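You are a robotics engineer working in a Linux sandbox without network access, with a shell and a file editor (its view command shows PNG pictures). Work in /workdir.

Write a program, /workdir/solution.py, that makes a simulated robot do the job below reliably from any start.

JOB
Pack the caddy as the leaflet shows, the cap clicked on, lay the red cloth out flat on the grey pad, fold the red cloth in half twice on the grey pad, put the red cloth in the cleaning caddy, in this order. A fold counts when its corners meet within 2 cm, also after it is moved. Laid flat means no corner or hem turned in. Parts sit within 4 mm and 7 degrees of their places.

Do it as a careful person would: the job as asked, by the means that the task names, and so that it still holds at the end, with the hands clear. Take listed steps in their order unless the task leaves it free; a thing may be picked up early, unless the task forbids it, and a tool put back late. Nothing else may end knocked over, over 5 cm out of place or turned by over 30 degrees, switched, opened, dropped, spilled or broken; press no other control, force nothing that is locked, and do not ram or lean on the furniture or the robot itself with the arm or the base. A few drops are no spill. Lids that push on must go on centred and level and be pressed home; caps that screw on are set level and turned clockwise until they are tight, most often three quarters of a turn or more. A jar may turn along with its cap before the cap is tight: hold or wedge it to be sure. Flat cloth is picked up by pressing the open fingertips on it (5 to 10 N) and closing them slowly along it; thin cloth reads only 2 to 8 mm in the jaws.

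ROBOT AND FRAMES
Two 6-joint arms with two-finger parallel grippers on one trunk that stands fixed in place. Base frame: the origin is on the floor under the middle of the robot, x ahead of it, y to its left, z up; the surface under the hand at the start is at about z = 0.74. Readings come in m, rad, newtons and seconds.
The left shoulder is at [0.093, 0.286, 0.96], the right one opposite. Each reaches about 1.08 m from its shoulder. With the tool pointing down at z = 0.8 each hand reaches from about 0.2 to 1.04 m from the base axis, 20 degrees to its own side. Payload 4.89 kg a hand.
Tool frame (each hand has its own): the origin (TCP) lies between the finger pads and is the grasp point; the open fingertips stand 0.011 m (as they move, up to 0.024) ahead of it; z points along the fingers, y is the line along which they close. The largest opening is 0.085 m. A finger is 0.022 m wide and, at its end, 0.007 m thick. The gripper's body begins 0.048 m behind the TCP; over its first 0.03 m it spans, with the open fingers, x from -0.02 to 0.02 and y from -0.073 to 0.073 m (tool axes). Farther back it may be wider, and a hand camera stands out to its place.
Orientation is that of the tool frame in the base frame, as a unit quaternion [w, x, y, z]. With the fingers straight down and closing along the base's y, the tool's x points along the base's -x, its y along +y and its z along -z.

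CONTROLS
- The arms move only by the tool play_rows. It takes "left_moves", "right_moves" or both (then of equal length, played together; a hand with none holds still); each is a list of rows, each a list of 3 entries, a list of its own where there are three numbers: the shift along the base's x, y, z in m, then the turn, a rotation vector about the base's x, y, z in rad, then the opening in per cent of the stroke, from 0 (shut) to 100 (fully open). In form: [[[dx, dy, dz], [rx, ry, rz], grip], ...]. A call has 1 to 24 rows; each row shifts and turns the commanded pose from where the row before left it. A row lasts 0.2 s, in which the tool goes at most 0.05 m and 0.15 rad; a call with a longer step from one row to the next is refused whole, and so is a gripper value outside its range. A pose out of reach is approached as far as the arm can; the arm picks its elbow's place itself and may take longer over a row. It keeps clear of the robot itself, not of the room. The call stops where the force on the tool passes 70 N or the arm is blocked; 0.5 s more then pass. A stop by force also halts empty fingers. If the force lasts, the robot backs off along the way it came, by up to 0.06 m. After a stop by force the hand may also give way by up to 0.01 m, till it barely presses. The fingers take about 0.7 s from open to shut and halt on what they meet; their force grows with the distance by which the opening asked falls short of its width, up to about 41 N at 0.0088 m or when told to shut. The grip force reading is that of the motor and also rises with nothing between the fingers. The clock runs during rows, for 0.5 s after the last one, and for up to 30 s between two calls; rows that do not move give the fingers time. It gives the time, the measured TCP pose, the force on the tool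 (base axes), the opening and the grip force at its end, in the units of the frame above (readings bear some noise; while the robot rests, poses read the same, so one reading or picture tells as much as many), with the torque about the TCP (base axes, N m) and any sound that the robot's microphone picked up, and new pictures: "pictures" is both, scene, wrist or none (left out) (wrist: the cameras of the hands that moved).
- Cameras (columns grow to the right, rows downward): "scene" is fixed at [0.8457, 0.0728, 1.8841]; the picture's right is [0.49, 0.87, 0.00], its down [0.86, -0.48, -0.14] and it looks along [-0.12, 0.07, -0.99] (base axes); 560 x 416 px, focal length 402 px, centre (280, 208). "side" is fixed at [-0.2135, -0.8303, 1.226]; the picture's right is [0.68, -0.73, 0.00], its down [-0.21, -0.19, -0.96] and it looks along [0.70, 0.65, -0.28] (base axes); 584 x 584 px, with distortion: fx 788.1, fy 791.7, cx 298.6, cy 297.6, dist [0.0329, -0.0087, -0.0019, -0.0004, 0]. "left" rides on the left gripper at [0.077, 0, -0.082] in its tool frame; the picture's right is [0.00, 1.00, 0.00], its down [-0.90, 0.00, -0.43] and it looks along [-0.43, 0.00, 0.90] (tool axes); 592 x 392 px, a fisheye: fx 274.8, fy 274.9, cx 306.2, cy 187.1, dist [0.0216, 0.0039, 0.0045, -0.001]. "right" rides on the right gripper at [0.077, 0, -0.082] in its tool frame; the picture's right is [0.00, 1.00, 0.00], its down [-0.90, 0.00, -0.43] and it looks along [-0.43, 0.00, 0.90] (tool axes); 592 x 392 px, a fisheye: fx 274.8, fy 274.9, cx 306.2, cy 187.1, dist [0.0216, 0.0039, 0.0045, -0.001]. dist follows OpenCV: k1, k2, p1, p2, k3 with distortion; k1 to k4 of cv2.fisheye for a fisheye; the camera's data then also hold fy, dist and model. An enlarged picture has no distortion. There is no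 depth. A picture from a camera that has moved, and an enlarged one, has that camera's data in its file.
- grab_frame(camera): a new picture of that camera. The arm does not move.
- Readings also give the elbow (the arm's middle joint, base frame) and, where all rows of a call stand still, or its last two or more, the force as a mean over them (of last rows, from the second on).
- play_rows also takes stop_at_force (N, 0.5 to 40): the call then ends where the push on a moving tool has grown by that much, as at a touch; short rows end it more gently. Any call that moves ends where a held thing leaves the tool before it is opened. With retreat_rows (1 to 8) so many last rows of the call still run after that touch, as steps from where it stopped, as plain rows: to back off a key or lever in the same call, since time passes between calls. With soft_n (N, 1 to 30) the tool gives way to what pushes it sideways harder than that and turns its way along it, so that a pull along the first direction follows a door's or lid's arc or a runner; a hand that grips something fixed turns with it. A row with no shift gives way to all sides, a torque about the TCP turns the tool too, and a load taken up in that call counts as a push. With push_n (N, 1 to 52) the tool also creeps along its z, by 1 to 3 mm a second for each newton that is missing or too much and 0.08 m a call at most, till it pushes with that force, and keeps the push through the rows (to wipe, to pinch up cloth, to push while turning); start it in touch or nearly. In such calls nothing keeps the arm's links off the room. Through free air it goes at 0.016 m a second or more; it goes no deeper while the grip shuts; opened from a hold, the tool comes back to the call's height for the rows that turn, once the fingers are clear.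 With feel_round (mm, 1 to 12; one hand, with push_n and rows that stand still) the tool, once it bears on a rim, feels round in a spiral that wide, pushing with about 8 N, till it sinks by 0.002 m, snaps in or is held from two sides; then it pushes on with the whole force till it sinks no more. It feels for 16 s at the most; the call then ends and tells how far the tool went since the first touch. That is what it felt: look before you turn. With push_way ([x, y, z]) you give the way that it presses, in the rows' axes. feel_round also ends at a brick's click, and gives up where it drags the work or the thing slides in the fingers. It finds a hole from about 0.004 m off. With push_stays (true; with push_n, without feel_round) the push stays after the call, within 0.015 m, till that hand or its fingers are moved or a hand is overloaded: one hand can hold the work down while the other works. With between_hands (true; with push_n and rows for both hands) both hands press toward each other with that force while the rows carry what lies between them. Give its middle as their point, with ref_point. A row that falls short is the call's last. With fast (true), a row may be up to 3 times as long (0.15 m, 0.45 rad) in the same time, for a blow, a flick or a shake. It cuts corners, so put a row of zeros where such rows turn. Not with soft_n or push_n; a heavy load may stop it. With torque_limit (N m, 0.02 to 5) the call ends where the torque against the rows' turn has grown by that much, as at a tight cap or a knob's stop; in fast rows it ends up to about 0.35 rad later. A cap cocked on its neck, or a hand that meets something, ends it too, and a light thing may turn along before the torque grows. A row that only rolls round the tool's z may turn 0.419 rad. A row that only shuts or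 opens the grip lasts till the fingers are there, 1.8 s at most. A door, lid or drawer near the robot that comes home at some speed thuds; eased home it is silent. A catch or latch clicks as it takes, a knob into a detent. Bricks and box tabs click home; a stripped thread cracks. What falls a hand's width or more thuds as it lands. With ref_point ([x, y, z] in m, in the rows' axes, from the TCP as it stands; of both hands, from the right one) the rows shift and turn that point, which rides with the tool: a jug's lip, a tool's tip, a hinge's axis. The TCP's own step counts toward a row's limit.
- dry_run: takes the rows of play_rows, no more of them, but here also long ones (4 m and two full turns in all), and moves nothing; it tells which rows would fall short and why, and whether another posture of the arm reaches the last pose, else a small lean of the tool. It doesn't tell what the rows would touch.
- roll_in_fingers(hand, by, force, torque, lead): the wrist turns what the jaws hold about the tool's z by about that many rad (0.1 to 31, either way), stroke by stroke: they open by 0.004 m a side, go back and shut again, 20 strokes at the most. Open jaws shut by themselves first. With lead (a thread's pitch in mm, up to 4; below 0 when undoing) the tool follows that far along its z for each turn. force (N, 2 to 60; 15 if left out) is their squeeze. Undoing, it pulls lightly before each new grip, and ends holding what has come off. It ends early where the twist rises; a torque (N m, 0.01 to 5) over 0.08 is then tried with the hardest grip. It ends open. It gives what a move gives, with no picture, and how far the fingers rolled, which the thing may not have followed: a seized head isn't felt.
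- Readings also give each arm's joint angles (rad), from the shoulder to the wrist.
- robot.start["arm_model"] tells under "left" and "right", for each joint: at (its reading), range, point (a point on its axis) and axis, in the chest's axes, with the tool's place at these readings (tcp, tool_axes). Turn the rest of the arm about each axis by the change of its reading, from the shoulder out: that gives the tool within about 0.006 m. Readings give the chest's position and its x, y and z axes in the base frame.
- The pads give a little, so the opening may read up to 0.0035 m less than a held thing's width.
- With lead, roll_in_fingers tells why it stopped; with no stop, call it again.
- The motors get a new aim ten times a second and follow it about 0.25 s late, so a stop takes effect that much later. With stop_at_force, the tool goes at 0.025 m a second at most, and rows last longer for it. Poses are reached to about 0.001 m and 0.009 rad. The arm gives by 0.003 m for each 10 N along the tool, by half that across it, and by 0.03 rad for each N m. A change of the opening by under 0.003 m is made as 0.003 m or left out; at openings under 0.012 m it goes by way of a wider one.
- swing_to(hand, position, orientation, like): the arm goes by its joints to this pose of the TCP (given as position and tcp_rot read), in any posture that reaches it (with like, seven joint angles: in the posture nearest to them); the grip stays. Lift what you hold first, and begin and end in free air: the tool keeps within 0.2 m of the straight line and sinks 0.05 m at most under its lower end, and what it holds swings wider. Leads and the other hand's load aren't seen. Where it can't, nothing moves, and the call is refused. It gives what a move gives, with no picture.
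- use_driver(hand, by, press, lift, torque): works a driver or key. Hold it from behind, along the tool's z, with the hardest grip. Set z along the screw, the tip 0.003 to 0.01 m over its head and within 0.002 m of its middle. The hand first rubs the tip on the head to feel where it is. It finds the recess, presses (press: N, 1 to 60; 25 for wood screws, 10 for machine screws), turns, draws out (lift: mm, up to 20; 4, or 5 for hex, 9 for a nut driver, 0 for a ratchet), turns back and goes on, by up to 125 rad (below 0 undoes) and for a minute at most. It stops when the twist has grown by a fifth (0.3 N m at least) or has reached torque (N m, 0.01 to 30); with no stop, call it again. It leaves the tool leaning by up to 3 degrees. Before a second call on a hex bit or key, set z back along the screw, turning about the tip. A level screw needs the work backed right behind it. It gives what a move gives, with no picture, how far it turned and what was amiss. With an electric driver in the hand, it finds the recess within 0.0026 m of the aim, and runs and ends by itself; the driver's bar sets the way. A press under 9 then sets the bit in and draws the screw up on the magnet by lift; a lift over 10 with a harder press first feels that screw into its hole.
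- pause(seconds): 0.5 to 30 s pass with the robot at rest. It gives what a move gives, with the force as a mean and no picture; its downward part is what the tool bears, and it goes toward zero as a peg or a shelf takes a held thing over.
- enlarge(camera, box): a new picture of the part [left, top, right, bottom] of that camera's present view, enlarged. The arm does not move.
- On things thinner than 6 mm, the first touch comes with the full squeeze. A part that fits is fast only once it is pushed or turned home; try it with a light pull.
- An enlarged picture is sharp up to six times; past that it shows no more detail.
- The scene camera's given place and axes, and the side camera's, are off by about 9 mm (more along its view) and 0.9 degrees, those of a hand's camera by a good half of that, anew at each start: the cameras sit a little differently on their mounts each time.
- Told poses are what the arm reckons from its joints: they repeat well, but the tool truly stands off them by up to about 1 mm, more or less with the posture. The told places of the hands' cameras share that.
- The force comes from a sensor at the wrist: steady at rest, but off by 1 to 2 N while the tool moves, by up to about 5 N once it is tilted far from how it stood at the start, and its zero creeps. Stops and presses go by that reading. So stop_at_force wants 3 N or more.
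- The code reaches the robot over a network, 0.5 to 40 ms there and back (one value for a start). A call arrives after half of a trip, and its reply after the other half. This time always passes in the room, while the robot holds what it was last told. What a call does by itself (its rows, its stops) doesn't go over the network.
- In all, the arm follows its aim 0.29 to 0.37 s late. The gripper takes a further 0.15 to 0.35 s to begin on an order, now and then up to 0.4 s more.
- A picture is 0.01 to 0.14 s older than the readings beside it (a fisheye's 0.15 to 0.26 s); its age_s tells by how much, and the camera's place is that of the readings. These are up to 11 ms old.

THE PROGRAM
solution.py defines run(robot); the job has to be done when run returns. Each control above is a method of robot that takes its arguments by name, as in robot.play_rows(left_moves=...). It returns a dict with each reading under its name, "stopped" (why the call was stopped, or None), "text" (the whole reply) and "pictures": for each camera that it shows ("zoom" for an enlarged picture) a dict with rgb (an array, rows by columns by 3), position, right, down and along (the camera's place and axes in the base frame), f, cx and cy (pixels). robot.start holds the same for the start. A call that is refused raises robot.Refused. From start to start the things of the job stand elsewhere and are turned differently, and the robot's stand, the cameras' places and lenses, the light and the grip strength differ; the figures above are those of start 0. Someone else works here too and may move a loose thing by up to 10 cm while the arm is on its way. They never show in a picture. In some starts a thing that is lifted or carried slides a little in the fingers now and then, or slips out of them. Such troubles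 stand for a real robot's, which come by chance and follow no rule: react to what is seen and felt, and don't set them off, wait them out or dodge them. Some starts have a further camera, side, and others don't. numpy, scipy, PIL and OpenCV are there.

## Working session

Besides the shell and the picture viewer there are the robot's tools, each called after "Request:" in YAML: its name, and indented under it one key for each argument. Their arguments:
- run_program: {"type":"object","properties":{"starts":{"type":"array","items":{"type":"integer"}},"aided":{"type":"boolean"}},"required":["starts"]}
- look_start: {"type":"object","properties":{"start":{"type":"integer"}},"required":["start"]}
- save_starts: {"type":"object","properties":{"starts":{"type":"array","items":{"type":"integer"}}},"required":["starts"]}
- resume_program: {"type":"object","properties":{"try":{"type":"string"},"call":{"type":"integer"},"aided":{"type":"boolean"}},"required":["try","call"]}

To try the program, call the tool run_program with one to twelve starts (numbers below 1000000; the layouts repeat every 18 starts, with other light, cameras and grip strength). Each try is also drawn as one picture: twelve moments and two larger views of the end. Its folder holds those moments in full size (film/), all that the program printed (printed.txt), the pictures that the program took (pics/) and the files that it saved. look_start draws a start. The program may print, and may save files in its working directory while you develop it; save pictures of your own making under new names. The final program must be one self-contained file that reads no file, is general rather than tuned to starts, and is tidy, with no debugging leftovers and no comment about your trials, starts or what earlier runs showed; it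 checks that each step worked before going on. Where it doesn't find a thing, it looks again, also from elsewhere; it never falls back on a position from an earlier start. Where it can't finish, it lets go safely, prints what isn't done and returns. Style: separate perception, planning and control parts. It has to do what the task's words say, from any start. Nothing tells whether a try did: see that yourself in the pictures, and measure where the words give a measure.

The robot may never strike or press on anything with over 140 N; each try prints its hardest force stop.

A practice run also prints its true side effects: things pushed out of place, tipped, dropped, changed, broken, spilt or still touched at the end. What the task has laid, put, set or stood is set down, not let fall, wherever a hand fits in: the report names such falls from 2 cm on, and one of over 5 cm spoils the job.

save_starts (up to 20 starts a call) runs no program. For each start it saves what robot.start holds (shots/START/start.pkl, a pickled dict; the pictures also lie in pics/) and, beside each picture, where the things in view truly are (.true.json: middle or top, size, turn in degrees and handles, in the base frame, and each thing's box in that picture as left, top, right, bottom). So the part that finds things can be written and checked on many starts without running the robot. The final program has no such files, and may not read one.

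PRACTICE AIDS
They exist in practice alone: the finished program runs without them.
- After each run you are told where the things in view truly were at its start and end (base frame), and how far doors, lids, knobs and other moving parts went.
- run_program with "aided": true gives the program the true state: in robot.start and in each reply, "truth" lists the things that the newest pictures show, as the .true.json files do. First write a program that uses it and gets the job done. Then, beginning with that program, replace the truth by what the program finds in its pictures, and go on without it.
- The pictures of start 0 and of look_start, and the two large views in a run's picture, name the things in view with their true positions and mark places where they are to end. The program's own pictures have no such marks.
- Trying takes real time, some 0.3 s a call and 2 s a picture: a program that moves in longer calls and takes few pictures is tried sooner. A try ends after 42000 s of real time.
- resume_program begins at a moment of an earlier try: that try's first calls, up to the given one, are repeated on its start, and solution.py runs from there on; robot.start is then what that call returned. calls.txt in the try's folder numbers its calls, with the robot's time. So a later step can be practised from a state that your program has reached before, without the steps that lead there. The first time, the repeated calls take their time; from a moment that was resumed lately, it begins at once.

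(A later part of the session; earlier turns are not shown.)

```bash
cd /workdir/dev; cat src/70_ctl.py src/90_job.py src/40_cloth.py
```

```text
# ======================================================================================
# Control: the robot's motions and senses
# ======================================================================================

ROW_SHIFT, ROW_TURN, ROWS_PER_CALL = 0.046, 0.144, 24
PARKING = {"left": Pose([0.45, 0.5, 1.05], tool_axes()), "right": Pose([0.45, -0.5, 1.05], tool_axes())}


def other_hand(hand):
    return HANDS[hand == HANDS[0]]


class Rig:
    """Keeps the newest readings, turns poses into rows and takes the pictures."""

    def __init__(self, robot, room):
        self.robot, self.room = robot, room
        self.reading = robot.start
        chest = np.array(robot.start["chest position"])
        self.arms = {h: ArmModel(robot.start["arm_model"][h], chest) for h in HANDS}
        self.cameras = {name: Camera(name, robot.start["pictures"][name],
                                     self.pose(name) if name in HANDS else None)
                        for name in HANDS + ("scene",)}
        self.asked = {h: self.gap(h) for h in HANDS}
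        self.loads = dict.fromkeys(HANDS)
        self.still = True

    def pose(self, hand):
        w, x, y, z = self.reading[hand + "_tcp_rot"]
        return Pose(self.reading[hand + "_position"], Rotation.from_quat([x, y, z, w]).as_matrix())

    def gap(self, hand):
        return self.reading[hand + "_finger_gap"]

    def force(self, hand):
        return np.array(self.reading[hand + "_wrist_force"])

    def squeeze(self, hand):
        return self.reading[hand + "_grip_force"]

    def heard(self, *sounds):
        return any(line.startswith("heard") and sound in line
                   for line in self.reading["text"].splitlines() for sound in sounds)

    def balls(self, hand):
        return self.arms[hand].balls(self.pose(hand), self.gap(hand))

    def play(self, paths, gaps=None, **options):
        """Plays one row for each pose of the hands' paths; tells whether a touch ended it."""
        count = len(next(iter(paths.values())))
        gaps = {h: np.broadcast_to((gaps or {}).get(h, self.asked[h]), count) for h in paths}
        last = {h: self.pose(h) for h in paths}
        for hand, path in paths.items():
            if not all(self.arms[hand].reaches(pose, 0.001) for pose in path):
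                raise Trouble("the %s hand cannot reach along its path" % hand)
        for first in range(0, count, ROWS_PER_CALL):
            moves = {}
            for hand, path in paths.items():
                rows = []
                for i in range(first, min(first + ROWS_PER_CALL, count)):
                    self.asked[hand] = float(np.clip(gaps[hand][i], 0.0, STROKE))
                    rows.append([(path[i].p - last[hand].p).tolist(),
                                 turn_between(last[hand].R, path[i].R).tolist(),
                                 100.0 * self.asked[hand] / STROKE])
                    last[hand] = path[i]
                moves[hand + "_moves"] = rows
            try:
                self.reading, self.still = self.robot.play_rows(**moves, **options), False
            except self.robot.Refused as refusal:
                raise Trouble("the robot refused a move: %s" % refusal) from refusal
            played(self, paths, count, options)  #D
            reason = self.reading["stopped"]
            if reason and ("as much as was asked" in reason
                           or "feel_round" in options and "left the tool" not in reason):
                return True
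            if reason:
                raise Stopped(reason)
        return False

    def move(self, goals, gaps=None, step=ROW_SHIFT, **options):
        """Moves the hands together along straight lines through their lists of poses."""
        goals = {h: [self.pose(h)] + (g if isinstance(g, list) else [g]) for h, g in goals.items()}
        paths = {h: [] for h in goals}
        for leg in range(1, len(next(iter(goals.values())))):
            count = 1
            for poses in goals.values():
                a, b = poses[leg - 1], poses[leg]
                count = max(count, math.ceil(np.linalg.norm(b.p - a.p) / step),
                            math.ceil(np.linalg.norm(turn_between(a.R, b.R)) / ROW_TURN))
            for hand, poses in goals.items():
                paths[hand] += [poses[leg - 1].toward(poses[leg], (i + 1) / count)
                                for i in range(count)]
        return self.play(paths, gaps, **options)

    def grip(self, gaps, rows=1, **options):
        """Takes the fingers to these openings, in so many rows."""
        return self.play({h: [self.pose(h)] * rows for h in gaps},
                         {h: np.linspace(self.asked[h], g, rows + 1)[1:] for h, g in gaps.items()},
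                         **options)

    def travel(self, hand, goal, gap=None):
        """Takes the hand, with what it holds, round the obstacles to the goal."""
        widest = max(self.gap(hand), gap or 0.0)
        other = self.balls(other_hand(hand))
        if ball_gap(self.arms[hand].balls(goal, self.gap(hand) if gap is None else gap), other) < -0.008:
            raise Trouble("the hands are in each other's way")
        route = plan_route(self.arms[hand], self.pose(hand), goal, widest, self.room, other, self.loads[hand])
        self.move({hand: route}, None if gap is None else {hand: gap})

    def parked(self, hand):
        return np.linalg.norm(self.pose(hand).p - PARKING[hand].p) < 0.01

    def park(self, *hands):
        """Takes the hands out of each other's way and out of the scene camera's view."""
        for hand in sorted(hands or HANDS, key=lambda h: self.pose(h).p[0]):
            if not self.parked(hand):
                self.travel(hand, PARKING[hand])

    def rest(self, seconds=0.5):
        self.reading, self.still = self.robot.pause(seconds=seconds), True

    def view(self, camera, take, key):
        if not self.still:
            self.rest()
        balls = [self.balls(hand) for hand in HANDS if hand != camera]
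        if camera in HANDS:
            tool, own = self.pose(camera), placed_balls(self.pose(camera), self.gap(camera))
            balls.append(own[tool.inverse().apply(own[:, :3])[:, 2] > -0.06])
        blockers = np.vstack(balls) + [0.0, 0.0, 0.0, 0.002]
        reply = take()
        pictured(self, camera, reply)  #D
        return View(self.cameras[camera], reply["pictures"][key], blockers)

    def look(self, camera):
        return self.view(camera, lambda: self.robot.grab_frame(camera=camera), camera)

    def zoom(self, camera, point, size):
        """An enlarged view that is about this high (m) at the point."""
        own = self.cameras[camera]
        eye = (self.pose(camera) @ own.mount if camera in HANDS else own.mount) @ own.correction
        shape = np.array([1.0, 1.0]) if camera in HANDS else own.lens.size / own.lens.size[1]
        half = min(own.lens.f[0] * math.atan(size / 2 / np.linalg.norm(point - eye.p)), 190.0) * shape
        middle = np.clip(own.lens.pixels(eye.inverse().apply(point)), half, own.lens.size - half)
        box = [int(v) for v in np.concatenate([middle - half, middle + half])]
        return self.view(camera, lambda: self.robot.enlarge(camera=camera, box=box), "zoom")
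# ======================================================================================
# The job
# ======================================================================================

class Job:
    """Takes the steps in their order, and keeps the list of what is still to do."""

    CLOTH_STEPS = ["lay the cloth flat", "fold it once", "fold it again", "put it in the caddy"]

    def __init__(self, robot):
        room = Room()
        self.rig = Rig(robot, room)
        self.survey = Survey(self.rig, room)
        self.packer = Packer(self.rig, room, self.survey)
        self.folder = Folder(self.rig, room, self.survey)
        self.to_do = ["pack the " + part.name for part in PARTS] + self.CLOTH_STEPS

    def work(self):
        self.survey.begin()
        checkpoint(self.rig, "begin")  #D
        for part in PARTS:
            self.survey.overview()
            self.packer.pack(part)
            self.to_do.pop(0)
            checkpoint(self.rig, part.name.split()[-1])  #D
        for attempt in range(8):
            self.to_do = list(self.CLOTH_STEPS)
            try:
                if attempt:
                    self.folder.free_hands()
                return self.see_to_cloth()
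            except Trouble as trouble:
                print("Starting afresh with the cloth, as %s." % trouble)
                log("TROUBLE afresh", trouble)  #D
        raise Hopeless("the cloth does not come out right")

    def see_to_cloth(self):
        quad = self.folder.lay_flat()
        checkpoint(self.rig, "flat")  #D
        self.to_do.pop(0)
        quad, keeper, spine = self.folder.fold_once(quad)
        self.to_do.pop(0)
        quad = self.folder.fold_again(quad, keeper, spine)
        self.to_do.pop(0)
        self.folder.stow(quad, -SIDES[keeper])
        self.to_do.pop(0)

    def let_go(self):
        """Sets down what the hands hold and takes them clear, as far as that can be done."""
        worker = self.packer if len(self.to_do) > len(self.CLOTH_STEPS) else self.folder
        for step in (worker.free_hands, self.rig.park):
            try:
                step()
            except Trouble as trouble:
                print("While letting go: %s." % trouble)


def run(robot):
    debug_start(robot)  #D
    job = Job(robot)
    try:
        job.work()
    except (Trouble, Hopeless) as reason:
        log("GIVING UP", reason)  #D
        print("Giving up, as %s." % reason)
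        job.let_go()
    except Exception: log(traceback.format_exc())  #D
    print("Not done: %s." % ", ".join(job.to_do) if job.to_do else "The job is done.")
# ======================================================================================
# Perception: the cloth
# ======================================================================================

CLOTH_SIDE = 0.296
# With no, one and two folds: the limits of the sides along and across the first fold, and of unevenness.
LIMITS = (((0.288, 0.308), (0.288, 0.308), 0.008),
          ((0.284, 0.307), (0.138, 0.156), 0.01),
          ((0.126, 0.163), (0.138, 0.163), 0.014))


def disc(radius):
    return cv2.getStructuringElement(cv2.MORPH_ELLIPSE, (2 * radius + 1,) * 2)


class Edge:
    """A stretch of the cloth's outline, with a point for each millimetre and the cloth on its left."""

    def __init__(self, line, merit=0.0):
        self.line, self.merit = line, merit
        self.length = Sheet.STEP * (len(line) - 1)

    def at(self, run):
        """The point this far along, and the way out of the cloth there."""
        index = int(np.clip(run / Sheet.STEP, 0, len(self.line) - 1))
        near = self.line[max(index - 22, 0):index + 23]
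        return self.line[index], np.cross(unit(near[-1] - near[0]), UP)


def straight_edge(points, origin, out):
    """The outward normal and the offset of the line through points that face about this way from the origin."""
    side = np.cross(UP, out)
    depth, across, weights = (points - origin) @ out, (points - origin) @ side, np.ones(len(points))
    if len(points) < 20:
        raise Trouble("an edge of the cloth is not to be seen")
    for scale in (0.008, 0.004, 0.002, 0.002):
        slope, offset = np.polyfit(across, depth, 1, w=weights)
        inside = offset + slope * across - depth
        weights = 1 / (1 + (inside / np.where(inside > 0, scale, 2 * scale)) ** 2)
    normal = unit(out - slope * side)
    return normal, normal @ (origin + offset * out)


def meeting(first, second, height):
    """Where two straight edges meet."""
    return at_height(np.linalg.solve([first[0][:2], second[0][:2]], [first[1], second[1]]), height)


class Sheet:
    """The cloth as one view shows it, laid onto a level plane; share is how much of it lies open."""

    STEP = 0.001

    def __init__(self, view, centre, size, table):
        self.plan = Plan(centre, size, self.STEP)
        self.rgb = cv2.GaussianBlur(self.plan.picture(view), (0, 0), 0.8)
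        self.colours = Colours(self.rgb)
        self.seen = self.plan.seen(view) & within(table, self.plan.points, -0.004)
        self.mask = self.segment()
        self.share = self.mask.sum() * (self.STEP / CLOTH_SIDE) ** 2
        self.outline = np.zeros((0, 3))
        if self.share:
            contour = cv2.findContours(self.mask, cv2.RETR_EXTERNAL, cv2.CHAIN_APPROX_NONE)[0][0]
            self.outline = self.evenly(self.plan.point(contour[:, 0]))

    def segment(self):
        """The checks that are red or pink, and the white ones among and beside them."""
        colours = self.colours
        pink = cv2.morphologyEx((colours.pink & self.seen).astype(np.uint8), cv2.MORPH_OPEN, disc(1))
        labels, count = ndimage.label(cv2.morphologyEx(pink, cv2.MORPH_CLOSE, disc(10)))
        sizes = np.bincount(labels.ravel(), minlength=2)[1:]
        if sizes.max() * self.STEP ** 2 < 0.001:
            return np.zeros_like(pink)
        core = ndimage.binary_fill_holes(labels == 1 + sizes.argmax()).astype(np.uint8)
        weight = (core & pink).astype(np.float32)
        red = self.rgb[..., 0]
        usual = cv2.blur(red * weight, (61, 61)) / (cv2.blur(weight, (61, 61)) + 1e-6)
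        white = ((red > 0.72 * usual) & (colours.redness > -0.1) & ~colours.wood & ~colours.yellow
                 & (cv2.dilate(core, disc(22)) > 0) & self.seen)
        mask = cv2.morphologyEx((white | (weight > 0)).astype(np.uint8), cv2.MORPH_OPEN, disc(1))
        mask = cv2.morphologyEx(mask | cv2.erode(core, disc(5)), cv2.MORPH_CLOSE, disc(2))
        labels, _ = ndimage.label(mask)
        return ndimage.binary_fill_holes(
            labels == 1 + np.bincount(labels.ravel())[1:].argmax()).astype(np.uint8)

    def evenly(self, points):
        """A closed line, smoothed, counterclockwise and with a point for each millimetre."""
        points = ndimage.gaussian_filter1d(points, 1.2, axis=0, mode="wrap")
        if np.cross(points - points.mean(0), np.roll(points, -1, 0) - points)[:, 2].sum() < 0:
            points = points[::-1]
        points = np.vstack([points, points[:1]])
        run = np.append(0.0, np.cumsum(np.linalg.norm(np.diff(points, axis=0), axis=1)))
        return np.column_stack([np.interp(np.arange(0, run[-1], self.STEP), run, c) for c in points.T])

    def bends(self, reach=16):
        """By how much the outline turns left round each of its points."""
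        line = self.outline
        ahead, behind = np.roll(line, -reach, 0) - line, line - np.roll(line, reach, 0)
        return np.arctan2(np.cross(behind, ahead)[:, 2], (behind * ahead).sum(1))

    def alignment(self):
        """0 to 1 for each point of the outline: how well the checks run along it, as at a hem."""
        line = ndimage.gaussian_filter1d(self.outline, 6, axis=0, mode="wrap")
        inward = np.cross(UP, np.roll(line, -1, 0) - np.roll(line, 1, 0))
        inward /= np.linalg.norm(inward, axis=1, keepdims=True)
        cells = self.plan.cell(line[:, None] + np.arange(0.003, 0.0245, self.STEP)[:, None] * inward[:, None])
        strip = cv2.remap(self.colours.redness.astype(np.float32), *np.float32(cells.transpose(2, 0, 1)),
                          cv2.INTER_LINEAR)

        def along(values):
            return ndimage.uniform_filter1d(values, 43, axis=0, mode="wrap")

        base = along(strip).mean(1) ** 2
        stripes = along(strip).var(1) * np.maximum(along(strip.mean(1) ** 2) - base, 0.0)
        return 2 * np.sqrt(stripes) / (along((strip ** 2).mean(1)) - base + 1e-9)

    def hems(self):
        """Stretches of the outline that are hems rather than folds, the best first."""
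        count, bends = len(self.outline), self.bends()
        peaks = (bends == ndimage.maximum_filter1d(bends, 21, mode="wrap")) & (bends > 0.55)
        worth = np.clip(self.alignment() - 0.55, -0.2, 0.25) / 0.25
        worth[peaks & (bends > 1.15) | (bends < -1.0)] = -count
        line, peaks, hems = np.vstack([self.outline] * 3), np.flatnonzero(np.tile(peaks, 3)), []
        first, size = np.meshgrid(np.arange(count, 2 * count, 2), np.arange(60, min(300, count // 2), 2))
        early, late = line[first + 30] - line[first], line[first + size] - line[first + size - 30]
        least = 0.7 if self.share > 0.35 else 0.15
        straight = (early * late).sum(-1) > least * (early ** 2).sum(-1)
        while first.size:
            total = np.cumsum(np.tile(worth, 3))
            merits = np.where(straight, total[first + size] - total[first - 1], 0.0)
            if merits.max() < 25:
                break
            a, b = first.flat[merits.argmax()], (first + size).flat[merits.argmax()]
            worth[np.arange(a, b) % count] = -count
            a = min(peaks[(peaks > a - 36) & (peaks < a + 10)], key=lambda i: abs(i - a), default=a)
            b = min(peaks[(peaks < b + 36) & (peaks > b - 10)], key=lambda i: abs(i - b), default=b)
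            hems.append(Edge(line[a:b + 1], self.STEP * merits.max()))
        return hems

    def tips(self, shunned=None):
        """Where the outline juts out; first what looks like a corner and is far from the shunned point."""
        bends, aligned = self.bends(25), self.alignment()
        peaks = np.flatnonzero((bends == ndimage.maximum_filter1d(bends, 41, mode="wrap")) & (bends > 0.5))
        scores = np.minimum(bends, 1.6) + np.roll(aligned, 28) + np.roll(aligned, -28)
        if shunned is not None:
            scores += 10 * np.linalg.norm(self.outline - shunned, axis=1)
        return self.outline[peaks[np.argsort(-scores[peaks])]]

    def ends(self):
        """The two points of the outline that lie farthest apart."""
        points = self.outline[::3]
        return points[list(np.unravel_index(cdist(points, points).argmax(), (len(points),) * 2))]

    def at(self, layer, points):
        """What a layer of the plan holds at these points."""
        cells = np.clip(self.plan.cell(points).round().astype(int), 0, len(layer) - 1)
        return layer[cells[:, 1], cells[:, 0]]

    def in_view(self, points):
        """Which of the points are well away from the table's edge and from what hides the cloth."""
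        return self.at(cv2.erode(self.seen.astype(np.uint8), disc(6)), points) > 0

    def breadth(self, origin, out, beyond):
        """How broad the cloth is from this far on, going from the origin in the direction out."""
        line = self.outline[(self.outline - origin) @ out > beyond]
        return np.ptp(line @ np.cross(UP, out)) if len(line) else 0.0

    def end(self, corner, out, way):
        """The Pose of the doubled cloth's end that faces about out: at its corners, with x toward its spine."""
        line = self.outline[self.in_view(self.outline)]
        inward, onward = (corner - line) @ out, (line - corner) @ way
        end = straight_edge(line[(np.abs(inward) < 0.025) & (np.abs(onward - 0.075) < 0.055)], corner, out)
        hem = straight_edge(line[(np.abs(onward) < 0.025) & (np.abs(inward - 0.05) < 0.03)], corner, -way)
        return Pose(meeting(end, hem, corner[2]), turn(UP * (bearing(way) + bearing(end[0]) - bearing(out))))

    def depth(self, points):
        """How far inside the outline the points lie; below zero outside."""
        return (np.where(self.at(self.mask, points) > 0, 1.0, -1.0)
                * cdist(np.asarray(points)[:, :2], self.outline[:, :2]).min(1))


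class Quad:
    """Four straight edges fitted to a sheet's outline; edge i runs from corner i to the next.

    Edge 0 faces away from the robot. blunt tells how far each corner lies from the cloth.
    """

    def __init__(self, sheet):
        self.sheet, line, shown = sheet, sheet.outline, sheet.in_view(sheet.outline)
        middle, _, angle = cv2.minAreaRect((1000 * line[:, :2]).astype(np.float32))
        middle, edges = at_height(np.array(middle) / 1000, sheet.plan.z), []
        for quarter in range(4):
            out = heading(wrap(math.radians(angle), math.pi / 2) + quarter * math.pi / 2)
            depth, across = (line - middle) @ out, np.abs((line - middle) @ np.cross(UP, out))
            near = (depth > 0.6 * depth.max()) & (across < 0.85 * across.max())
            edges.append(straight_edge(line[near & shown if (near & shown).sum() > 40 else near], middle, out))
        self.outs, offsets = map(np.array, zip(*edges))
        self.corners = np.array([meeting(edges[i - 1], edges[i], middle[2]) for i in range(4)])
        self.middle = self.corners.mean(0)
        self.lengths = np.linalg.norm(np.roll(self.corners, -1, 0) - self.corners, axis=1)
        self.blunt = cdist(self.corners, line).min(1) * sheet.in_view(self.corners)
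        self.ragged = np.abs((offsets - line[shown] @ self.outs.T).min(1)).max(initial=0.0)

    def midpoint(self, edge):
        return (self.corners[edge] + self.corners[(edge + 1) % 4]) / 2

    def flaw(self, folds, leeway=0.0):
        """Why this is not the whole cloth, lying neatly with so many folds, the first at edge 0; None if it is."""
        along, across, ragged = LIMITS[folds]
        if not all(least < side < most for side, (least, most) in zip(self.lengths, (along, across) * 2)):
            return "its sides measure %s mm" % np.round(1000 * self.lengths).astype(int).tolist()
        if max(self.ragged, self.blunt.max() - 0.003) > ragged + leeway:
            return "its outline is ragged"
        return None
```

```bash
cd /workdir/dev; cat src/72_survey.py
```

```text
# ======================================================================================
# Control: looking
# ======================================================================================

FAIR_FIT, GOOD_FIT, SURE_FIT = 0.55, 0.68, 0.79


class Survey:
    """Takes pictures, and keeps the room up to date with what they show."""

    def __init__(self, rig, room):
        self.rig, self.room = rig, room
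        self.views = {part: [] for part in PARTS}
        self.cap_known = False

    def begin(self):
        """Finds the pad and the table, and from the pad's outline how each camera sits on its mount."""
        rig, room = self.rig, self.room
        rig.move(PARKING)
        scene = rig.look("scene")
        room.pad = seen = Pad.spot(scene) or self.search_pad()
        room.leaflet = spot_leaflet(scene, room.pad)
        for _ in range(2):
            views = self.pad_views("left") + self.pad_views("right")
            guess = next(filter(None, map(Pad.spot, views)), room.pad)
            room.pad, shares = calibrate(guess, views, 0.05, 0.01)
            log("calibrated", room.pad.p, np.round(shares, 2))  #D
            if np.median(shares) > 0.6:
                break
        room.pad = calibrate(self.touch_pad(), views, 0.005)[0]
        log("touched", room.pad.p)  #D
        rig.park()
        aim_camera(scene, seen.p, room.pad.p)
        calibrate(room.pad, [rig.zoom("scene", room.pad.p, 0.56)], 1e-5)
        room.outline = spot_table(scene, room.pad)
        runs = np.arange(Pad.SIDE / 2, 0.4, 0.002)
        room.brink = runs[within(room.outline, room.pad.apply(np.outer(runs, [-1, 0, 0])))].max(initial=runs[0])
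        self.touch_brink()

    def search_pad(self):
        """Looks for the pad again, then with each hand's camera from high up."""
        rig = self.rig
        pad = Pad.spot(rig.look("scene"))
        for hand in HANDS:
            if pad is None:
                rig.move({hand: Pose([0.55, 0.12 * SIDES[hand], 1.15], tool_axes())})
                pad = Pad.spot(rig.look(hand))
                rig.move({hand: PARKING[hand]})
        if pad is None:
            raise Hopeless("the grey pad is not to be seen")
        return pad

    def touch_brink(self):
        """Feels with the side of the shut fingers just where the table ends."""
        rig, room = self.rig, self.room
        ahead = room.pad.R[:, 0]
        tool = Pose(room.pad.apply([-room.brink - 0.011, -0.05, finger_reach(0.0) - 0.018]),
                    tool_axes(bearing(ahead)))
        rig.travel("right", tool.shifted(-0.04 * ahead), 0.0)
        touched = (rig.move({"right": tool.shifted(-0.008 * ahead)}, step=0.005, stop_at_force=4.0)
                   or rig.move({"right": tool.shifted(0.012 * ahead)}, step=0.001, stop_at_force=3.0))
        if touched:
            room.brink -= (rig.pose("right").p - tool.p) @ ahead
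        log("brink", touched, room.brink, room.pad.p[0] - room.brink, rig.force("right"))  #D
        rig.move({"right": tool.shifted(-0.04 * ahead)})

    def touch_pad(self):
        """The pad's pose, with its height as the shut fingertips feel it."""
        rig, pad = self.rig, self.room.pad
        tool = Pose(pad.apply([-0.08, -0.06, finger_reach(0.0)]), tool_axes())
        rig.travel("right", tool.raised(0.04), 0.0)
        touched = (rig.move({"right": tool.raised(0.006)}, step=0.005, stop_at_force=4.0)
                   or rig.move({"right": tool.raised(-0.008)}, step=0.001, stop_at_force=3.0))
        height = rig.pose("right").p[2] - tool.p[2]
        rig.move({"right": tool.raised(0.04)})
        return pad.raised(height) if touched and abs(height) < 0.006 else pad

    def pad_views(self, hand):
        """Views of the pad from all round, taken with one hand."""
        rig, side, views = self.rig, SIDES[hand], []
        rig.park(other_hand(hand))
        for yaws, leans in (((0.0,), (0.45,)), ((-1.5 * side, -1.2 * side), (-0.2, 0.0, 0.2)),
                            ((0.0,), (-0.1, 0.1)), ((1.5 * side, 1.2 * side), (-0.2, 0.0, 0.2)),
                            ((2.6 * side, 2.2 * side), (-0.5, -0.7))):
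            pose = plan_look(rig.arms[hand], rig.cameras[hand].mount, self.room.pad.p, 0.38,
                             self.room, yaws, leans)
            if pose:
                rig.travel(hand, pose)
                views.append(rig.look(hand))
        return views

    def screened(self, view, without=None):
        return view.behind(self.room.boxes(without, cloth=False))

    def overview(self):
        """Finds the caddy, the leaflet, the loose parts and the cloth with the scene camera."""
        rig, room = self.rig, self.room
        rig.park()
        scene = rig.look("scene")
        room.leaflet = spot_leaflet(scene, room.pad)
        room.caddy = rough = Caddy.spot(scene, room.table) or room.caddy or self.search_caddy()
        zooms = [rig.zoom("scene", rough.raised(Caddy.HEIGHT).p, 0.42)]
        room.caddy = Caddy.refine(rough, [zooms[0].behind(room.part_boxes())], 0.01)[0]
        earlier, room.loose = room.loose, {}
        for part in (BOTTLE, ERASER, BRUSH, CAP):
            if part in room.packed:
                continue
            hints = [scene.on_level(middle, room.table + 0.02)
                     for middle in colour_blobs(self.screened(scene), part.key, room.outline)[:3]]
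            best = FAIR_FIT
            for hint in ([earlier[part].p] if part in earlier else []) + hints:
                view = next((z for z in zooms if z.frames(hint, 75)), None)
                if view is None:
                    view = rig.zoom("scene", hint, 0.42)
                    zooms.append(view)
                best = max(best, self.spot(part, view, best))
                if best > SURE_FIT:
                    break
        room.heap = spot_heap(scene.behind(room.part_boxes()), room.table, room.outline)
        told(self)  #D

    def sweep(self, near):
        """Yields slanting views of the whole table, taken with the hands from a point outward and from two sides."""
        pad = self.room.pad
        grid = pad.apply(brick((-0.08, 0.14), (-0.55, -0.3, 0.0, 0.3, 0.55), (0.0,)))
        points = [at_height(near, pad.p[2])] + sorted(grid, key=lambda point: np.linalg.norm(point - near))
        for yaws, point in itertools.product(((0.0, 0.6, -0.6), (1.3, -1.3)), points):
            hand = HANDS[int(point[1] < pad.p[1])]
            if self.peer(hand, point, 0.36, yaws=yaws, leans=(0.3, 0.45, 0.15, 0.0)):
                yield self.rig.zoom(hand, point, 0.42)

    def search_caddy(self):
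        """Looks for the caddy with the hands' cameras."""
        for view in self.sweep(self.room.pad.p):
            caddy = Caddy.spot(self.rig.look(view.camera.name), self.room.table)
            if caddy:
                self.rig.park()
                return caddy
        raise Hopeless("the caddy is not to be seen")

    def cloth(self):
        """Finds the caddy and the cloth, and takes the cloth's shape; with a hand's camera if need be."""
        room = self.room
        self.overview()
        for view in itertools.chain([None], self.sweep(room.pad.p)):
            if view:
                room.heap = spot_heap(view.behind(room.part_boxes()), room.table, room.outline)
            if room.heap:
                middle = at_height(room.heap.pose.p, room.level_at(room.heap.pose.p) + 0.002)
                size = max(2 * np.linalg.norm(room.heap.half[:2]) + 0.06, 0.3)
                sheet = self.cloth_round(middle, size, view.camera.name if view else "scene")
                if sheet.share:
                    return sheet
        raise Hopeless("the cloth is not to be seen")

    def cloth_round(self, middle, size, camera="scene"):
        """The cloth as an enlarged view of this size shows it round a point."""
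        view = self.rig.zoom(camera, middle, size).behind(self.room.part_boxes() + [self.room.leaflet])
        return Sheet(view, middle, size + 0.04, self.room.outline)

    def spot(self, part, view, least):
        """Seeks a part in a view and notes its pose if the fit passes least; returns the fit, or zero."""
        view = self.screened(view, part)
        pose, score = spot_part(part, view, self.room.outline, self.room.level_at)
        log("  spot", part.name, view.camera.name, round(score, 2), pose and pose.p)  #D
        if score > least:
            self.room.loose[part], self.views[part] = pose, [view]
            self.cap_known &= part is not CAP
        return score if score > least else 0.0

    def peer(self, hand, point, distance, **choices):
        """Takes the hand's camera to where it looks at the point; tells whether it could."""
        rig = self.rig
        pose = plan_look(rig.arms[hand], rig.cameras[hand].mount, point, distance, self.room, **choices)
        if pose:
            rig.park(other_hand(hand))
            rig.travel(hand, pose, STROKE)
        return pose is not None

    def find(self, part, near):
        """Looks for a part from above, in its seat, in the caddy, and from a point on all over the table."""
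        room = self.room
        self.overview()
        if part not in room.loose or np.linalg.norm((room.loose[part].p - room.seat(part).p)[:2]) < 0.03:
            self.check_seat(part)
        if part not in room.loose:
            self.check_tray(part)
        if part not in room.loose and not any(self.spot(part, view, GOOD_FIT) for view in self.sweep(near)):
            raise Hopeless("the %s is not to be seen" % part.name)

    def check_tray(self, part):
        """Seeks a part that has fallen into the caddy or onto its walls, from above and then from aside."""
        rig, room = self.rig, self.room
        rig.park()
        view = rig.zoom("scene", room.caddy.p, 0.42).behind(room.part_boxes() + [room.leaflet])
        pose, score = max((spot_part(model, view, room.outline, lambda _: room.table + height, PROPPED)
                           for model in ([part, FELT] if part is ERASER else [part])
                           for height in (Caddy.FLOOR, Caddy.WALL_HEIGHT)), key=lambda fit: fit[1])
        log("  on the caddy", round(score, 2), pose and off(rig, part, pose))  #D
        if score > FAIR_FIT and self.peer("right", pose.p, 0.24, leans=np.arange(0.2, 0.9, 0.1)):
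            views = [view, self.close_up("right", part, pose)]
            pose, score = refine_part(part, pose, views, PROPPED, WIDE_REACHES)
            log("  from aside", round(score, 2), off(rig, part, pose))  #D
            if score > FAIR_FIT + 0.05:
                room.loose[part], self.views[part] = pose, views

    def close_up(self, hand, part, pose):
        return self.screened(self.rig.zoom(hand, pose.p, 1.1 * part.size.max() + 0.05), part)

    def check_loose(self, hand, part):
        """Takes a close look at a loose part, and finds it anew if it has been moved."""
        room = self.room
        view = self.close_up(hand, part, room.loose[part])
        pose, score = refine_part(part, room.loose[part], [view])
        unmoved = np.linalg.norm(pose.p - room.loose[part].p) < 0.004
        log("  check", part.name, round(score, 2), off(self.rig, part, pose))  #D
        if score > GOOD_FIT:
            self.views[part] = self.views[part][-2:] + [view] if unmoved else [view]
            room.loose[part] = refine_part(part, pose, self.views[part], reaches=(0.004, 0.003))[0]
            log("  joint", len(self.views[part]), off(self.rig, part, room.loose[part]))  #D
            return room.loose[part]
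        propped, score = refine_part(part, pose, self.views[part][-2:] + [view], PROPPED, WIDE_REACHES)
        log("  propped", round(score, 2), off(self.rig, part, propped))  #D
        if not self.spot(part, self.rig.zoom(hand, pose.p, 0.4), max(score - 0.05, FAIR_FIT)):
            if score < GOOD_FIT:
                del room.loose[part]
                raise Trouble("the %s is not where it was seen" % part.name)
            room.loose[part], self.views[part] = propped, self.views[part] + [view]
        return room.loose[part]

    def in_hand(self, hand):
        """The held part's pose in the tool's frame as the hand's camera shows it; None if it does not."""
        tool, (part, held) = self.rig.pose(hand), self.rig.loads[hand]
        view = self.close_up(hand, part, tool @ held).seen_from(tool)
        tips = Pose([0.0, 0.0, finger_reach(self.rig.gap(hand))])
        guesses = [tips @ Pose(np.zeros(3), turn([0.0, pivot, 0.0])) @ tips.inverse() @ held
                   for pivot in (0.0, 0.15, -0.15)]
        pose, share = max((fit_pose(part, guess, [view], GRIPPED, (0.008, 0.004, 0.002, 0.001))
                           for guess in guesses), key=lambda fit: fit[1])
        log("  in hand", part.name, round(share, 2), (1000 * (pose.p - held.p)).round(1), np.degrees(turn_between(held.R, pose.R)).round(1), off(self.rig, part, tool @ pose))  #D
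        return pose if share > 0.35 else None

    def check_cap(self):
        """Looks at an end of the loose cap, to tell its open end from its top."""
        rig, room = self.rig, self.room
        cap = room.loose[CAP]
        for hand in sorted(HANDS, key=lambda h: np.linalg.norm(cap.p - rig.arms[h].base)):
            endwise = wrap(bearing(cap.R[:, 2]) - rig.arms[hand].outward(cap.p), math.pi)
            choices = {} if abs(cap.R[2, 2]) > 0.7 else dict(
                yaws=endwise + np.array([0.0, 0.5, -0.5, 0.8, -0.8]), leans=(0.35, 0.6))
            if self.peer(hand, cap.p, 0.22, **choices):
                cap = self.check_loose(hand, CAP)
                view = self.views[CAP][-1]
                seen = refine_part(CAP, cap, [view], reaches=(0.003, 0.0015))[0]
                facing = cap.R[:, 2] @ unit(view.pose.p - cap.p)
                log("  hollow", round(hollowness(view, seen), 2), round(facing, 2))  #D
                if abs(facing) > 0.3:
                    if (hollowness(view, seen) > 0.2) == (facing > 0):
                        room.loose[CAP] = Pose(cap.p, cap.R * [1, -1, -1])
                    self.cap_known = True
                    return

    def check_caddy(self, hand, point):
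        """Takes a close look at the caddy round a point; returns how far that point has moved."""
        rig, room = self.rig, self.room
        part, held = rig.loads[hand] or (None, None)
        screens = room.part_boxes(part) + (part.boxes(rig.pose(hand) @ held) if part else [])
        before = room.caddy
        pose, share = Caddy.refine(before, [rig.zoom(hand, point, 0.3).behind(screens)])
        log("  caddy", round(share, 2), caddy_off(rig, pose))  #D
        if share < FAIR_FIT:
            wide = rig.look(hand).behind(screens)
            guesses = [before, Caddy.spot(rig.look("scene"), room.table), Caddy.spot(wide, room.table)]
            pose, share = max((Caddy.refine(guess, [wide], 0.02) for guess in guesses if guess),
                              key=lambda fit: fit[1])
            log("  caddy anew", round(share, 2), caddy_off(rig, pose))  #D
            if share < 0.4:
                raise Trouble("the caddy is not where it was seen")
        room.caddy = pose
        return np.linalg.norm((pose @ before.inverse()).apply(point) - point)

    def track_caddy(self, screen):
        """Looks at the caddy past the hands and a screen."""
        rig, room = self.rig, self.room
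        before, screens = room.caddy, room.part_boxes() + [screen]
        pose, share = Caddy.refine(before, [rig.zoom("scene", before.p, 0.42).behind(screens)], 0.01)
        log("  tracked", round(share, 2), caddy_off(rig, pose))  #D
        if share < FAIR_FIT:
            guess = Caddy.spot(rig.look("scene"), room.table) or before
            pose, share = Caddy.refine(guess, [rig.zoom("scene", guess.p, 0.42).behind([screen])], 0.02)
            log("  tracked anew", round(share, 2), caddy_off(rig, pose))  #D
        if share > FAIR_FIT:
            room.caddy = pose

    def check_seat(self, part):
        """Looks at a part's place; a part that is seen there counts as loose at that pose."""
        room = self.room
        elsewhere, room.loose[part] = room.loose.get(part), room.seat(part).raised(0.01)
        reached = self.peer("right", room.seat(part).p, 0.24, leans=np.arange(0.2, 0.9, 0.1))
        del room.loose[part]
        if not reached:
            raise Trouble("the caddy is out of reach")
        self.check_caddy("right", room.seat(part).p)
        seat = room.seat(part)
        view = self.close_up("right", part, seat)
        fits = [refine_part(part, seat.raised(height), [view], (0.001, 0.001, 0.004, 0.03, 0.03, 0.05),
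                            (0.006, 0.004, 0.002)) for height in (0.0, 0.01, 0.02)]
        pose, score = max(fits, key=lambda fit: fit[1] - 4.0 * abs(fit[0].p[2] - seat.p[2]))
        log("  seated", part.name, [round(f[1], 2) for f in fits], (pose.p - seat.p) * 1000, round(part.offset(pose, seat)[1], 3), off(self.rig, part, pose))  #D
        if score > 0.45:
            room.loose[part], self.views[part] = pose, []
        elif elsewhere:
            room.loose[part] = elsewhere
```

```bash
cd /workdir/dev; cat src/75_pack.py src/57_grasps.py
```

```text
# ======================================================================================
# Control: packing the caddy
# ======================================================================================

CAP_DEPTH = 0.026


class Packer:
    """Takes each part to its seat."""

    def __init__(self, rig, room, survey):
        self.rig, self.room, self.survey = rig, room, survey
        self.sighted = None

    def pack(self, part):
        """Moves the part till it is seen to sit in its place."""
        room, planner = self.room, PartPlanner(part, self.rig.arms, self.room)
        troubled, near = False, room.pad.p
        for _ in range(16):
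            try:
                if troubled:
                    self.free_hands()
                    room.loose.pop(part, None)
                    troubled = False
                if self.advance(part, planner, near):
                    room.packed.add(part)
                    del room.loose[part]
                    return
            except Trouble as trouble:
                log("TROUBLE", trouble)  #D
                print("Trying again, as %s." % trouble)
                troubled = True
                near = next((self.rig.pose(hand).p for hand in HANDS if not self.rig.parked(hand)), near)
        raise Hopeless("the %s does not get into its place" % part.name)

    def advance(self, part, planner, near):
        """Takes the part one move nearer to its seat; tells whether it sat there already."""
        room = self.room
        if part not in room.loose:
            self.survey.find(part, near)
        if self.in_seat(part) and self.finish(part):
            return True
        if part is CAP and not self.survey.cap_known:
            self.survey.check_cap()
        transfer = planner.first_transfer(room.loose[part])
        if transfer: log(part.name, transfer.hand, transfer.source.p, transfer.target.p, round(transfer.cost, 1), transfer.grasp.width, transfer.grasp.depth)  #D
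        if transfer is None:
            self.rake(part, *planner.raking(room.loose[part]))
        elif self.pick(part, transfer):
            self.deliver(part, transfer)
        return False

    def in_seat(self, part, proud=0.025):
        """Whether the part stands in its place, at most this much too high."""
        pose, seat = self.room.loose[part], self.room.seat(part)
        return (np.linalg.norm((pose.p - seat.p)[:2]) < 0.007 and pose.p[2] - seat.p[2] < proud
                and part.offset(pose, seat)[1] < 0.14)

    def finish(self, part):
        """Presses the cap on, or a part home that stands proud; tells whether it then sits well."""
        if part is CAP or not self.in_seat(part, 0.004):
            self.press(part, (20.0, 35.0, 50.0) if part is CAP else (8.0,))
            self.room.loose.pop(part)
            self.survey.check_seat(part)
            if part not in self.room.loose:
                raise Trouble("the %s has left its place" % part.name)
        return self.in_seat(part, 0.005)

    def rake(self, part, hand, tool, way):
        """Sets the shut fingertips on the part and draws it along."""
        rig = self.rig
        log("  RAKE", hand, tool.p, way)  #D
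        rig.park(other_hand(hand))
        rig.travel(hand, tool.raised(0.06), 0.0)
        rig.move({hand: tool.raised(0.025)}, step=0.01, stop_at_force=4.0)
        rig.move({hand: tool.raised(-0.004)}, step=0.002, stop_at_force=4.0)
        rig.move({hand: rig.pose(hand).shifted(RAKE * way)}, step=0.004, stop_at_force=12.0)
        rig.move({hand: rig.arms[hand].drawn_in(rig.pose(hand).raised(0.06))})
        del self.room.loose[part]

    def pick(self, part, transfer):
        """Takes the part up, unless it turns out to be elsewhere."""
        rig, hand, grasp, source = self.rig, transfer.hand, transfer.grasp, transfer.source
        rig.park(other_hand(hand))
        for high in (True, False):
            ready = backed_off(source @ grasp.tool, STAND_OFF)
            if high:
                lowest = placed_balls(ready, STROKE)[:, 2].min()
                ready = rig.arms[hand].drawn_in(ready.raised(max(self.room.table + 0.16 - lowest, 0.03)))
            rig.travel(hand, ready, grasp.opening)
            source = part.nearest_twin(self.survey.check_loose(hand, part), source)
            shift, twist = part.offset(source, transfer.source)
            if shift > 0.012 or twist > 0.2:
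                return False
        tool = source @ grasp.tool
        rig.move({hand: backed_off(tool, STAND_OFF - 0.01)})
        if rig.move({hand: tool}, step=0.005, stop_at_force=8.0):
            raise Trouble("the fingers met something on their way to the %s" % part.name)
        del self.room.loose[part]
        rig.grip({hand: grasp.closing})
        held = rig.pose(hand).inverse() @ source
        rig.loads[hand] = (part, grasp.tool.inverse().shifted((held.p - grasp.tool.inverse().p) * [1, 0, 1]))
        log("  held", part.name, off(rig, part, rig.pose(hand) @ rig.loads[hand][1]))  #D
        self.check_grip(hand, grasp)
        self.sighted = self.survey.in_hand(hand) if part is BRUSH else None
        rig.move({hand: rig.pose(hand).raised(0.045)}, step=0.015)
        self.check_grip(hand, grasp)
        return True

    def holding(self, hand):
        return self.rig.squeeze(hand) > 3.0 and self.rig.gap(hand) > self.rig.asked[hand] + 0.0008

    def check_grip(self, hand, grasp):
        if not self.holding(hand) or self.rig.gap(hand) > grasp.width + 0.003:
            part, self.rig.loads[hand] = self.rig.loads[hand][0], None
            raise Trouble("the fingers do not hold the %s" % part.name)

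    def follow_pivot(self, hand):
        """Notes how a long part has swung in the fingers since it was last sighted there."""
        sighted = self.sighted and self.survey.in_hand(hand)
        if sighted:
            part, held = self.rig.loads[hand]
            self.rig.loads[hand], self.sighted = (part, sighted @ self.sighted.inverse() @ held), sighted
            log("  pivot: tip moved", (1000 * (self.rig.pose(hand).R @ (self.rig.loads[hand][1].apply([0, 0, -0.067]) - held.apply([0, 0, -0.067])))).round(1))  #D

    def carrying(self, hand, pose):
        """The tool's pose that puts the held part at this pose."""
        return pose @ self.rig.loads[hand][1].inverse()

    def deliver(self, part, transfer):
        """Puts the held part where the transfer ends."""
        if np.linalg.norm(transfer.target.p - self.room.seat(part).p) > 0.03:
            self.set_down(transfer.hand, transfer.target, transfer.grasp.opening)
        else:
            self.insert(transfer.hand, part, transfer)
            self.release(transfer.hand, transfer.grasp.width + 0.014)
            self.survey.check_seat(part)

    def set_down(self, hand, target, opening):
        rig = self.rig
        tool = self.carrying(hand, target)
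        rig.travel(hand, tool.raised(SLIDE + 0.015))
        if not rig.move({hand: tool.raised(0.005)}, step=0.004, stop_at_force=4.0):
            rig.move({hand: tool.raised(-0.006)}, step=0.0015, stop_at_force=3.0)
        part = rig.loads[hand][0]
        self.room.loose[part], self.survey.views[part] = target, []
        self.release(hand, opening)

    def release(self, hand, opening):
        rig = self.rig
        rig.grip({hand: opening})
        rig.loads[hand] = None
        rig.move({hand: rig.arms[hand].drawn_in(backed_off(rig.pose(hand), STAND_OFF))}, step=0.02)

    def insert(self, hand, part, transfer):
        rig, room = self.rig, self.room
        depth = CAP_DEPTH if part is CAP else Caddy.SOCKET_DEPTH

        def seated():
            return self.carrying(hand, part.nearest_twin(room.seat(part), transfer.target))

        for _ in range(2):
            for _ in range(3):
                rig.travel(hand, seated().raised(depth + SLIDE + 0.005))
                self.check_grip(hand, transfer.grasp)
                if self.survey.check_caddy(hand, room.seat(part).raised(depth).p) < 0.01:
                    break
            self.follow_pivot(hand)
            if self.lower(hand, seated(), depth, 0.004 if part is CAP else 0.018):
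                return
            rig.move({hand: rig.pose(hand).raised(SLIDE)}, step=0.01)
        raise Trouble("the %s does not go into its place" % part.name)

    def lower(self, hand, seated, depth, least):
        """Lowers the held part by touch, as it may have slid down; tells if it went in by least or more."""
        rig = self.rig

        def height():
            return rig.pose(hand).p[2] - seated.p[2]

        rig.move({hand: seated.raised(depth + SLIDE)}, step=0.01)
        touched = (rig.move({hand: seated.raised(depth + 0.005)}, step=0.004, stop_at_force=4.0)
                   or rig.move({hand: seated.raised(depth - 0.008)}, step=0.0015, stop_at_force=4.0))
        rim = max(height(), depth)
        log("  lowered", touched, round(1000 * height(), 1))  #D
        if touched and not rig.heard("snap"):
            rig.grip({hand: rig.asked[hand]}, rows=2, push_n=9.0, feel_round=3.0, push_way=[0, 0, -1])
        if rig.heard("snap"):
            return True
        if height() > rim - 0.0015:
            return False
        rig.move({hand: rig.pose(hand).raised(0.006 - height())}, step=0.004, stop_at_force=12.0)
        if rig.heard("snap"):
            return True
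        rig.move({hand: rig.pose(hand).raised(-0.004 - height())}, step=0.0015, stop_at_force=8.0)
        log("  down", round(1000 * height(), 1))  #D
        return not touched or rig.heard("snap") or height() < rim - least

    def press(self, part, forces):
        """Presses a part home with the shut fingertips, harder and harder until it clicks."""
        rig, room = self.rig, self.room

        def on_top():
            top = room.seat(part).raised(part.size[2] / 2 + finger_reach(0.0)).p
            return Pose(top, tool_axes(rig.arms["right"].outward(top)))

        rig.park("left")
        rig.travel("right", on_top().raised(0.06), 0.0)
        self.survey.check_caddy("right", room.seat(part).p)
        rig.move({"right": on_top().raised(0.035)}, step=0.02)
        if not rig.move({"right": on_top().raised(0.008)}, step=0.004, stop_at_force=4.0):
            rig.move({"right": on_top().raised(-0.005)}, step=0.002, stop_at_force=4.0)
        for force in forces:
            rig.grip({"right": 0.0}, rows=6, push_n=force)
            if rig.heard("snap", "click"):
                break
        rig.move({"right": on_top().raised(0.06)}, step=0.02)

    def free_hands(self):
        """Sets a held part down on the pad, and backs the hands away from where they worked."""
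        rig = self.rig
        for hand in HANDS:
            if rig.loads[hand] and self.holding(hand):
                part, held = rig.loads[hand]
                grasp = Grasp(held.inverse(), rig.gap(hand) + 0.005, 0.0, 0.019)
                place = PartPlanner(part, rig.arms, self.room).resting_place(hand, grasp)
                self.set_down(hand, place, grasp.opening)
            elif not rig.parked(hand):
                self.release(hand, min(rig.gap(hand) + 0.015, STROKE))
# ======================================================================================
# Planning: grasps, and the moves that take a part to its seat
# ======================================================================================

STAND_OFF, RAKE = 0.07, 0.05
CAMERA_AXIS = unit([-0.43, 0.0, 0.9])


def backed_off(tool, distance):
    return tool.shifted(-distance * tool.R[:, 2])


class Grasp:
    """Where the tool is in a part's frame; depth is how far the fingertips pass the grip point."""

    def __init__(self, tool, width, squeeze, depth):
        self.tool, self.width, self.depth = tool, width, depth
        self.opening, self.closing = min(width + 0.02, STROKE), width - squeeze
        side, tip = width / 2 + 0.007, finger_reach(width)
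        self.fingertips = np.array(brick((-0.011, 0.011), (-side, side), (tip,)))

    @classmethod
    def all_of(cls, part):
        grasps, shape = [], Boxes(part.boxes(Pose(np.zeros(3))))
        for point, axis, width, squeeze in part.grips:
            for angle, depth in itertools.product(np.radians(np.arange(0, 360, 10)),
                                                  (0.019, 0.013, 0.008, 0.003, -0.001)):
                along = turn(angle * np.array(axis)) @ -UP
                tool = Pose(np.array(point) - along * (finger_reach(width) - depth),
                            np.column_stack([np.cross(axis, along), axis, along]))
                grasp = cls(tool, width, squeeze, depth)
                if shape.gap(placed_balls(tool, grasp.opening)) > 0.003:
                    grasps.append(grasp)
        return grasps


class Transfer:
    """One hand takes a part from one pose to another; each is the twin that the grasp refers to."""

    def __init__(self, hand, grasp, source, target, cost):
        self.hand, self.grasp, self.source, self.target, self.cost = hand, grasp, source, target, cost


class PartPlanner:
    """Finds the hands and grasps that take one part to its seat, by way of the pad if need be."""

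    def __init__(self, part, arms, room):
        self.part, self.arms, self.room = part, arms, room
        self.grasps = Grasp.all_of(part)

    def cost(self, arm, grasp, tool, hard, soft):
        """How awkward it is to hold the part with the tool at this pose; None where it cannot be."""
        if tool.R[2, 2] > -0.3 or abs(tool.R[2, 1]) > (0.14 if self.part.round else 0.35) or not arm.reaches(tool):
            return None
        spare, roll, _ = arm.posture(tool)
        if abs(roll) > arm.roll_limit - 0.25:
            return None
        tips = tool.apply(grasp.fingertips)
        ground = (tips[:, 2] - self.room.level_at(tips)).min()
        if ground < 0.0015 or not (arm.reaches(backed_off(tool, STAND_OFF), 0.008)
                                   and arm.reaches(tool.raised(0.072), 0.006)):
            return None
        balls = arm.balls(tool, grasp.opening)
        body = balls[(balls[:, :3] - tool.p) @ tool.R[:, 2] < -0.02]
        swept = np.vstack([balls, placed_balls(backed_off(tool, 0.035), grasp.opening),
                           placed_balls(backed_off(tool, STAND_OFF), grasp.opening)])
        free = min(hard.gap(swept), (body[:, 2] - body[:, 3]).min() - self.room.pad.p[2])
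        if free < 0.003:
            return None
        slant = math.acos(-tool.R[2] @ CAMERA_AXIS)
        return (0.5 * math.acos(-tool.R[2, 2]) ** 2 + 0.25 * slant ** 2 + 0.03 * roll ** 2
                + 60 * max(0.02 - free, 0) + 30 * max(0.035 - spare, 0)
                + 10 * np.clip(0.01 - soft.gap(swept), 0, 0.04)
                + 30 * (0.019 - grasp.depth) + 60 * max(0.004 - ground, 0) + 3 * abs(tool.R[2, 1]))

    def holds(self, pose):
        """For each hand and grasp that can hold the part at this pose: the cost and the best twin."""
        hard = Boxes(self.room.boxes(without=self.part, cloth=False))
        soft = Boxes([self.room.heap] if self.room.heap else [])
        options = {}
        for hand, arm in self.arms.items():
            if np.linalg.norm(pose.p - arm.base) > 1.16:
                continue
            for twin in (Pose(pose.p, pose.R @ t) for t in self.part.twins):
                for grasp in self.grasps:
                    cost = self.cost(arm, grasp, twin @ grasp.tool, hard, soft)
                    if cost is not None and cost < options.get((hand, grasp), (np.inf,))[0]:
                        options[hand, grasp] = (cost, twin)
        return options

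    def relay_point(self):
        """A free place on the pad that both hands reach."""
        boxes = Boxes(self.room.boxes(without=self.part))
        points = self.room.pad.apply(brick(np.arange(-0.06, 0.11, 0.02), np.arange(-0.1, 0.11, 0.02), (0,)))
        farthest = np.max([np.linalg.norm(points - arm.base, axis=1) for arm in self.arms.values()], axis=0)
        return points[np.argmin(farthest - 3 * np.minimum(boxes.distances(points + 0.02 * UP), 0.11))]

    def first_transfer(self, pose):
        """The first move of the cheapest sequence from this pose to the seat; None if there is none."""
        places = [pose, self.room.seat(self.part)]
        options = [self.holds(p) for p in places]
        if not options[0]:
            return None
        point = self.relay_point()
        for number, rest in enumerate([None] + self.part.rests[:2]):
            if rest is not None:
                alike = self.part.round and rest[2, 2] > 0.9
                stops = [self.part.resting(turn(UP * yaw) @ rest, point, point[2])
                         for yaw in ([0.0] if alike else np.radians(np.arange(0, 360, 30)))]
                options += [self.holds(stop) for stop in stops]
            transfer, total = self.cheapest(options)
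            if transfer and (number or total < 4.5):
                return transfer
        return None

    @staticmethod
    def cheapest(options):
        """Shortest way from the first place to the second: its first move, and its cost."""
        def link(a, b):
            key = min(a.keys() & b.keys(), key=lambda k: a[k][0] + b[k][0], default=None)
            return key and Transfer(*key, a[key][1], b[key][1], 2.0 + a[key][0] + b[key][0])

        queue, done, order = [(0.0, 0, 0, None)], set(), itertools.count(1)
        while queue:
            total, _, place, first = heapq.heappop(queue)
            if place == 1:
                return first, total
            if place not in done:
                done.add(place)
                for other in set(range(len(options))) - done:
                    move = link(options[place], options[other])
                    if move:
                        heapq.heappush(queue, (total + move.cost, next(order), other, first or move))
        return None, np.inf

    def raking(self, pose):
        """A hand, and the poses between which its shut fingertips draw the part out of a tight place."""
        part, room = self.part, self.room
        hard, balls = Boxes(room.boxes(without=part, cloth=False)), part.balls_at(pose)
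        middle = np.linalg.norm((balls[:, :3] - pose.p)[:, :2], axis=1) < 0.016
        top, home = (balls[middle, 2] + balls[middle, 3]).max(), bearing(room.pad.p - pose.p)
        rolls = part.round and abs(pose.R[2, 2]) < 0.5

        def awkward(way):
            free = hard.gap(part.balls_at(pose.shifted(RAKE * way)))
            return abs(wrap(bearing(way) - home)) + 2 * rolls * abs(way @ pose.R[:, 2]) - 40 * min(free, 0.025)

        ways = sorted(map(heading, home + np.arange(-2.0, 2.1, 0.25)), key=awkward)
        for way, lean, hand in itertools.product(ways[:8], np.arange(0.0, 1.1, 0.15), HANDS):
            point, arm = at_height(pose.p, top - 0.004), self.arms[hand]
            if rolls:
                across = way - (way @ pose.R[:, 2]) * pose.R[:, 2]
                point += -0.35 * part.size[0] * across - 0.2 * part.size[0] * UP
            R = tool_axes(arm.outward(point), lean)
            tool = Pose(point - finger_reach(0.0) * R[:, 2], R)
            stages = [tool.raised(0.06), tool, tool.shifted(RAKE * way)]
            if all(arm.reaches(q, 0.006) and hard.gap(arm.balls(q, 0.0)) > 0.0 for q in stages):
                return hand, tool, way
        raise Trouble("no hand can take the %s where it is" % part.name)

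    def resting_place(self, hand, grasp):
        """Where on the pad this hand can set the part down, as it holds it."""
        point, options = self.relay_point(), []
        hard = Boxes(self.room.boxes(without=self.part, cloth=False))
        for (number, rest), twin, yaw in itertools.product(
                enumerate(self.part.rests), self.part.twins, np.radians(np.arange(0, 360, 30))):
            pose = self.part.resting(turn(UP * yaw) @ rest @ twin, point, point[2] + 0.002)
            cost = self.cost(self.arms[hand], grasp, pose @ grasp.tool, hard, Boxes([]))
            if cost is not None:
                options.append((cost + number, pose.raised(-0.002)))
        if not options:
            raise Trouble("there is no place to set the %s down" % self.part.name)
        return min(options, key=lambda option: option[0])[1]
```

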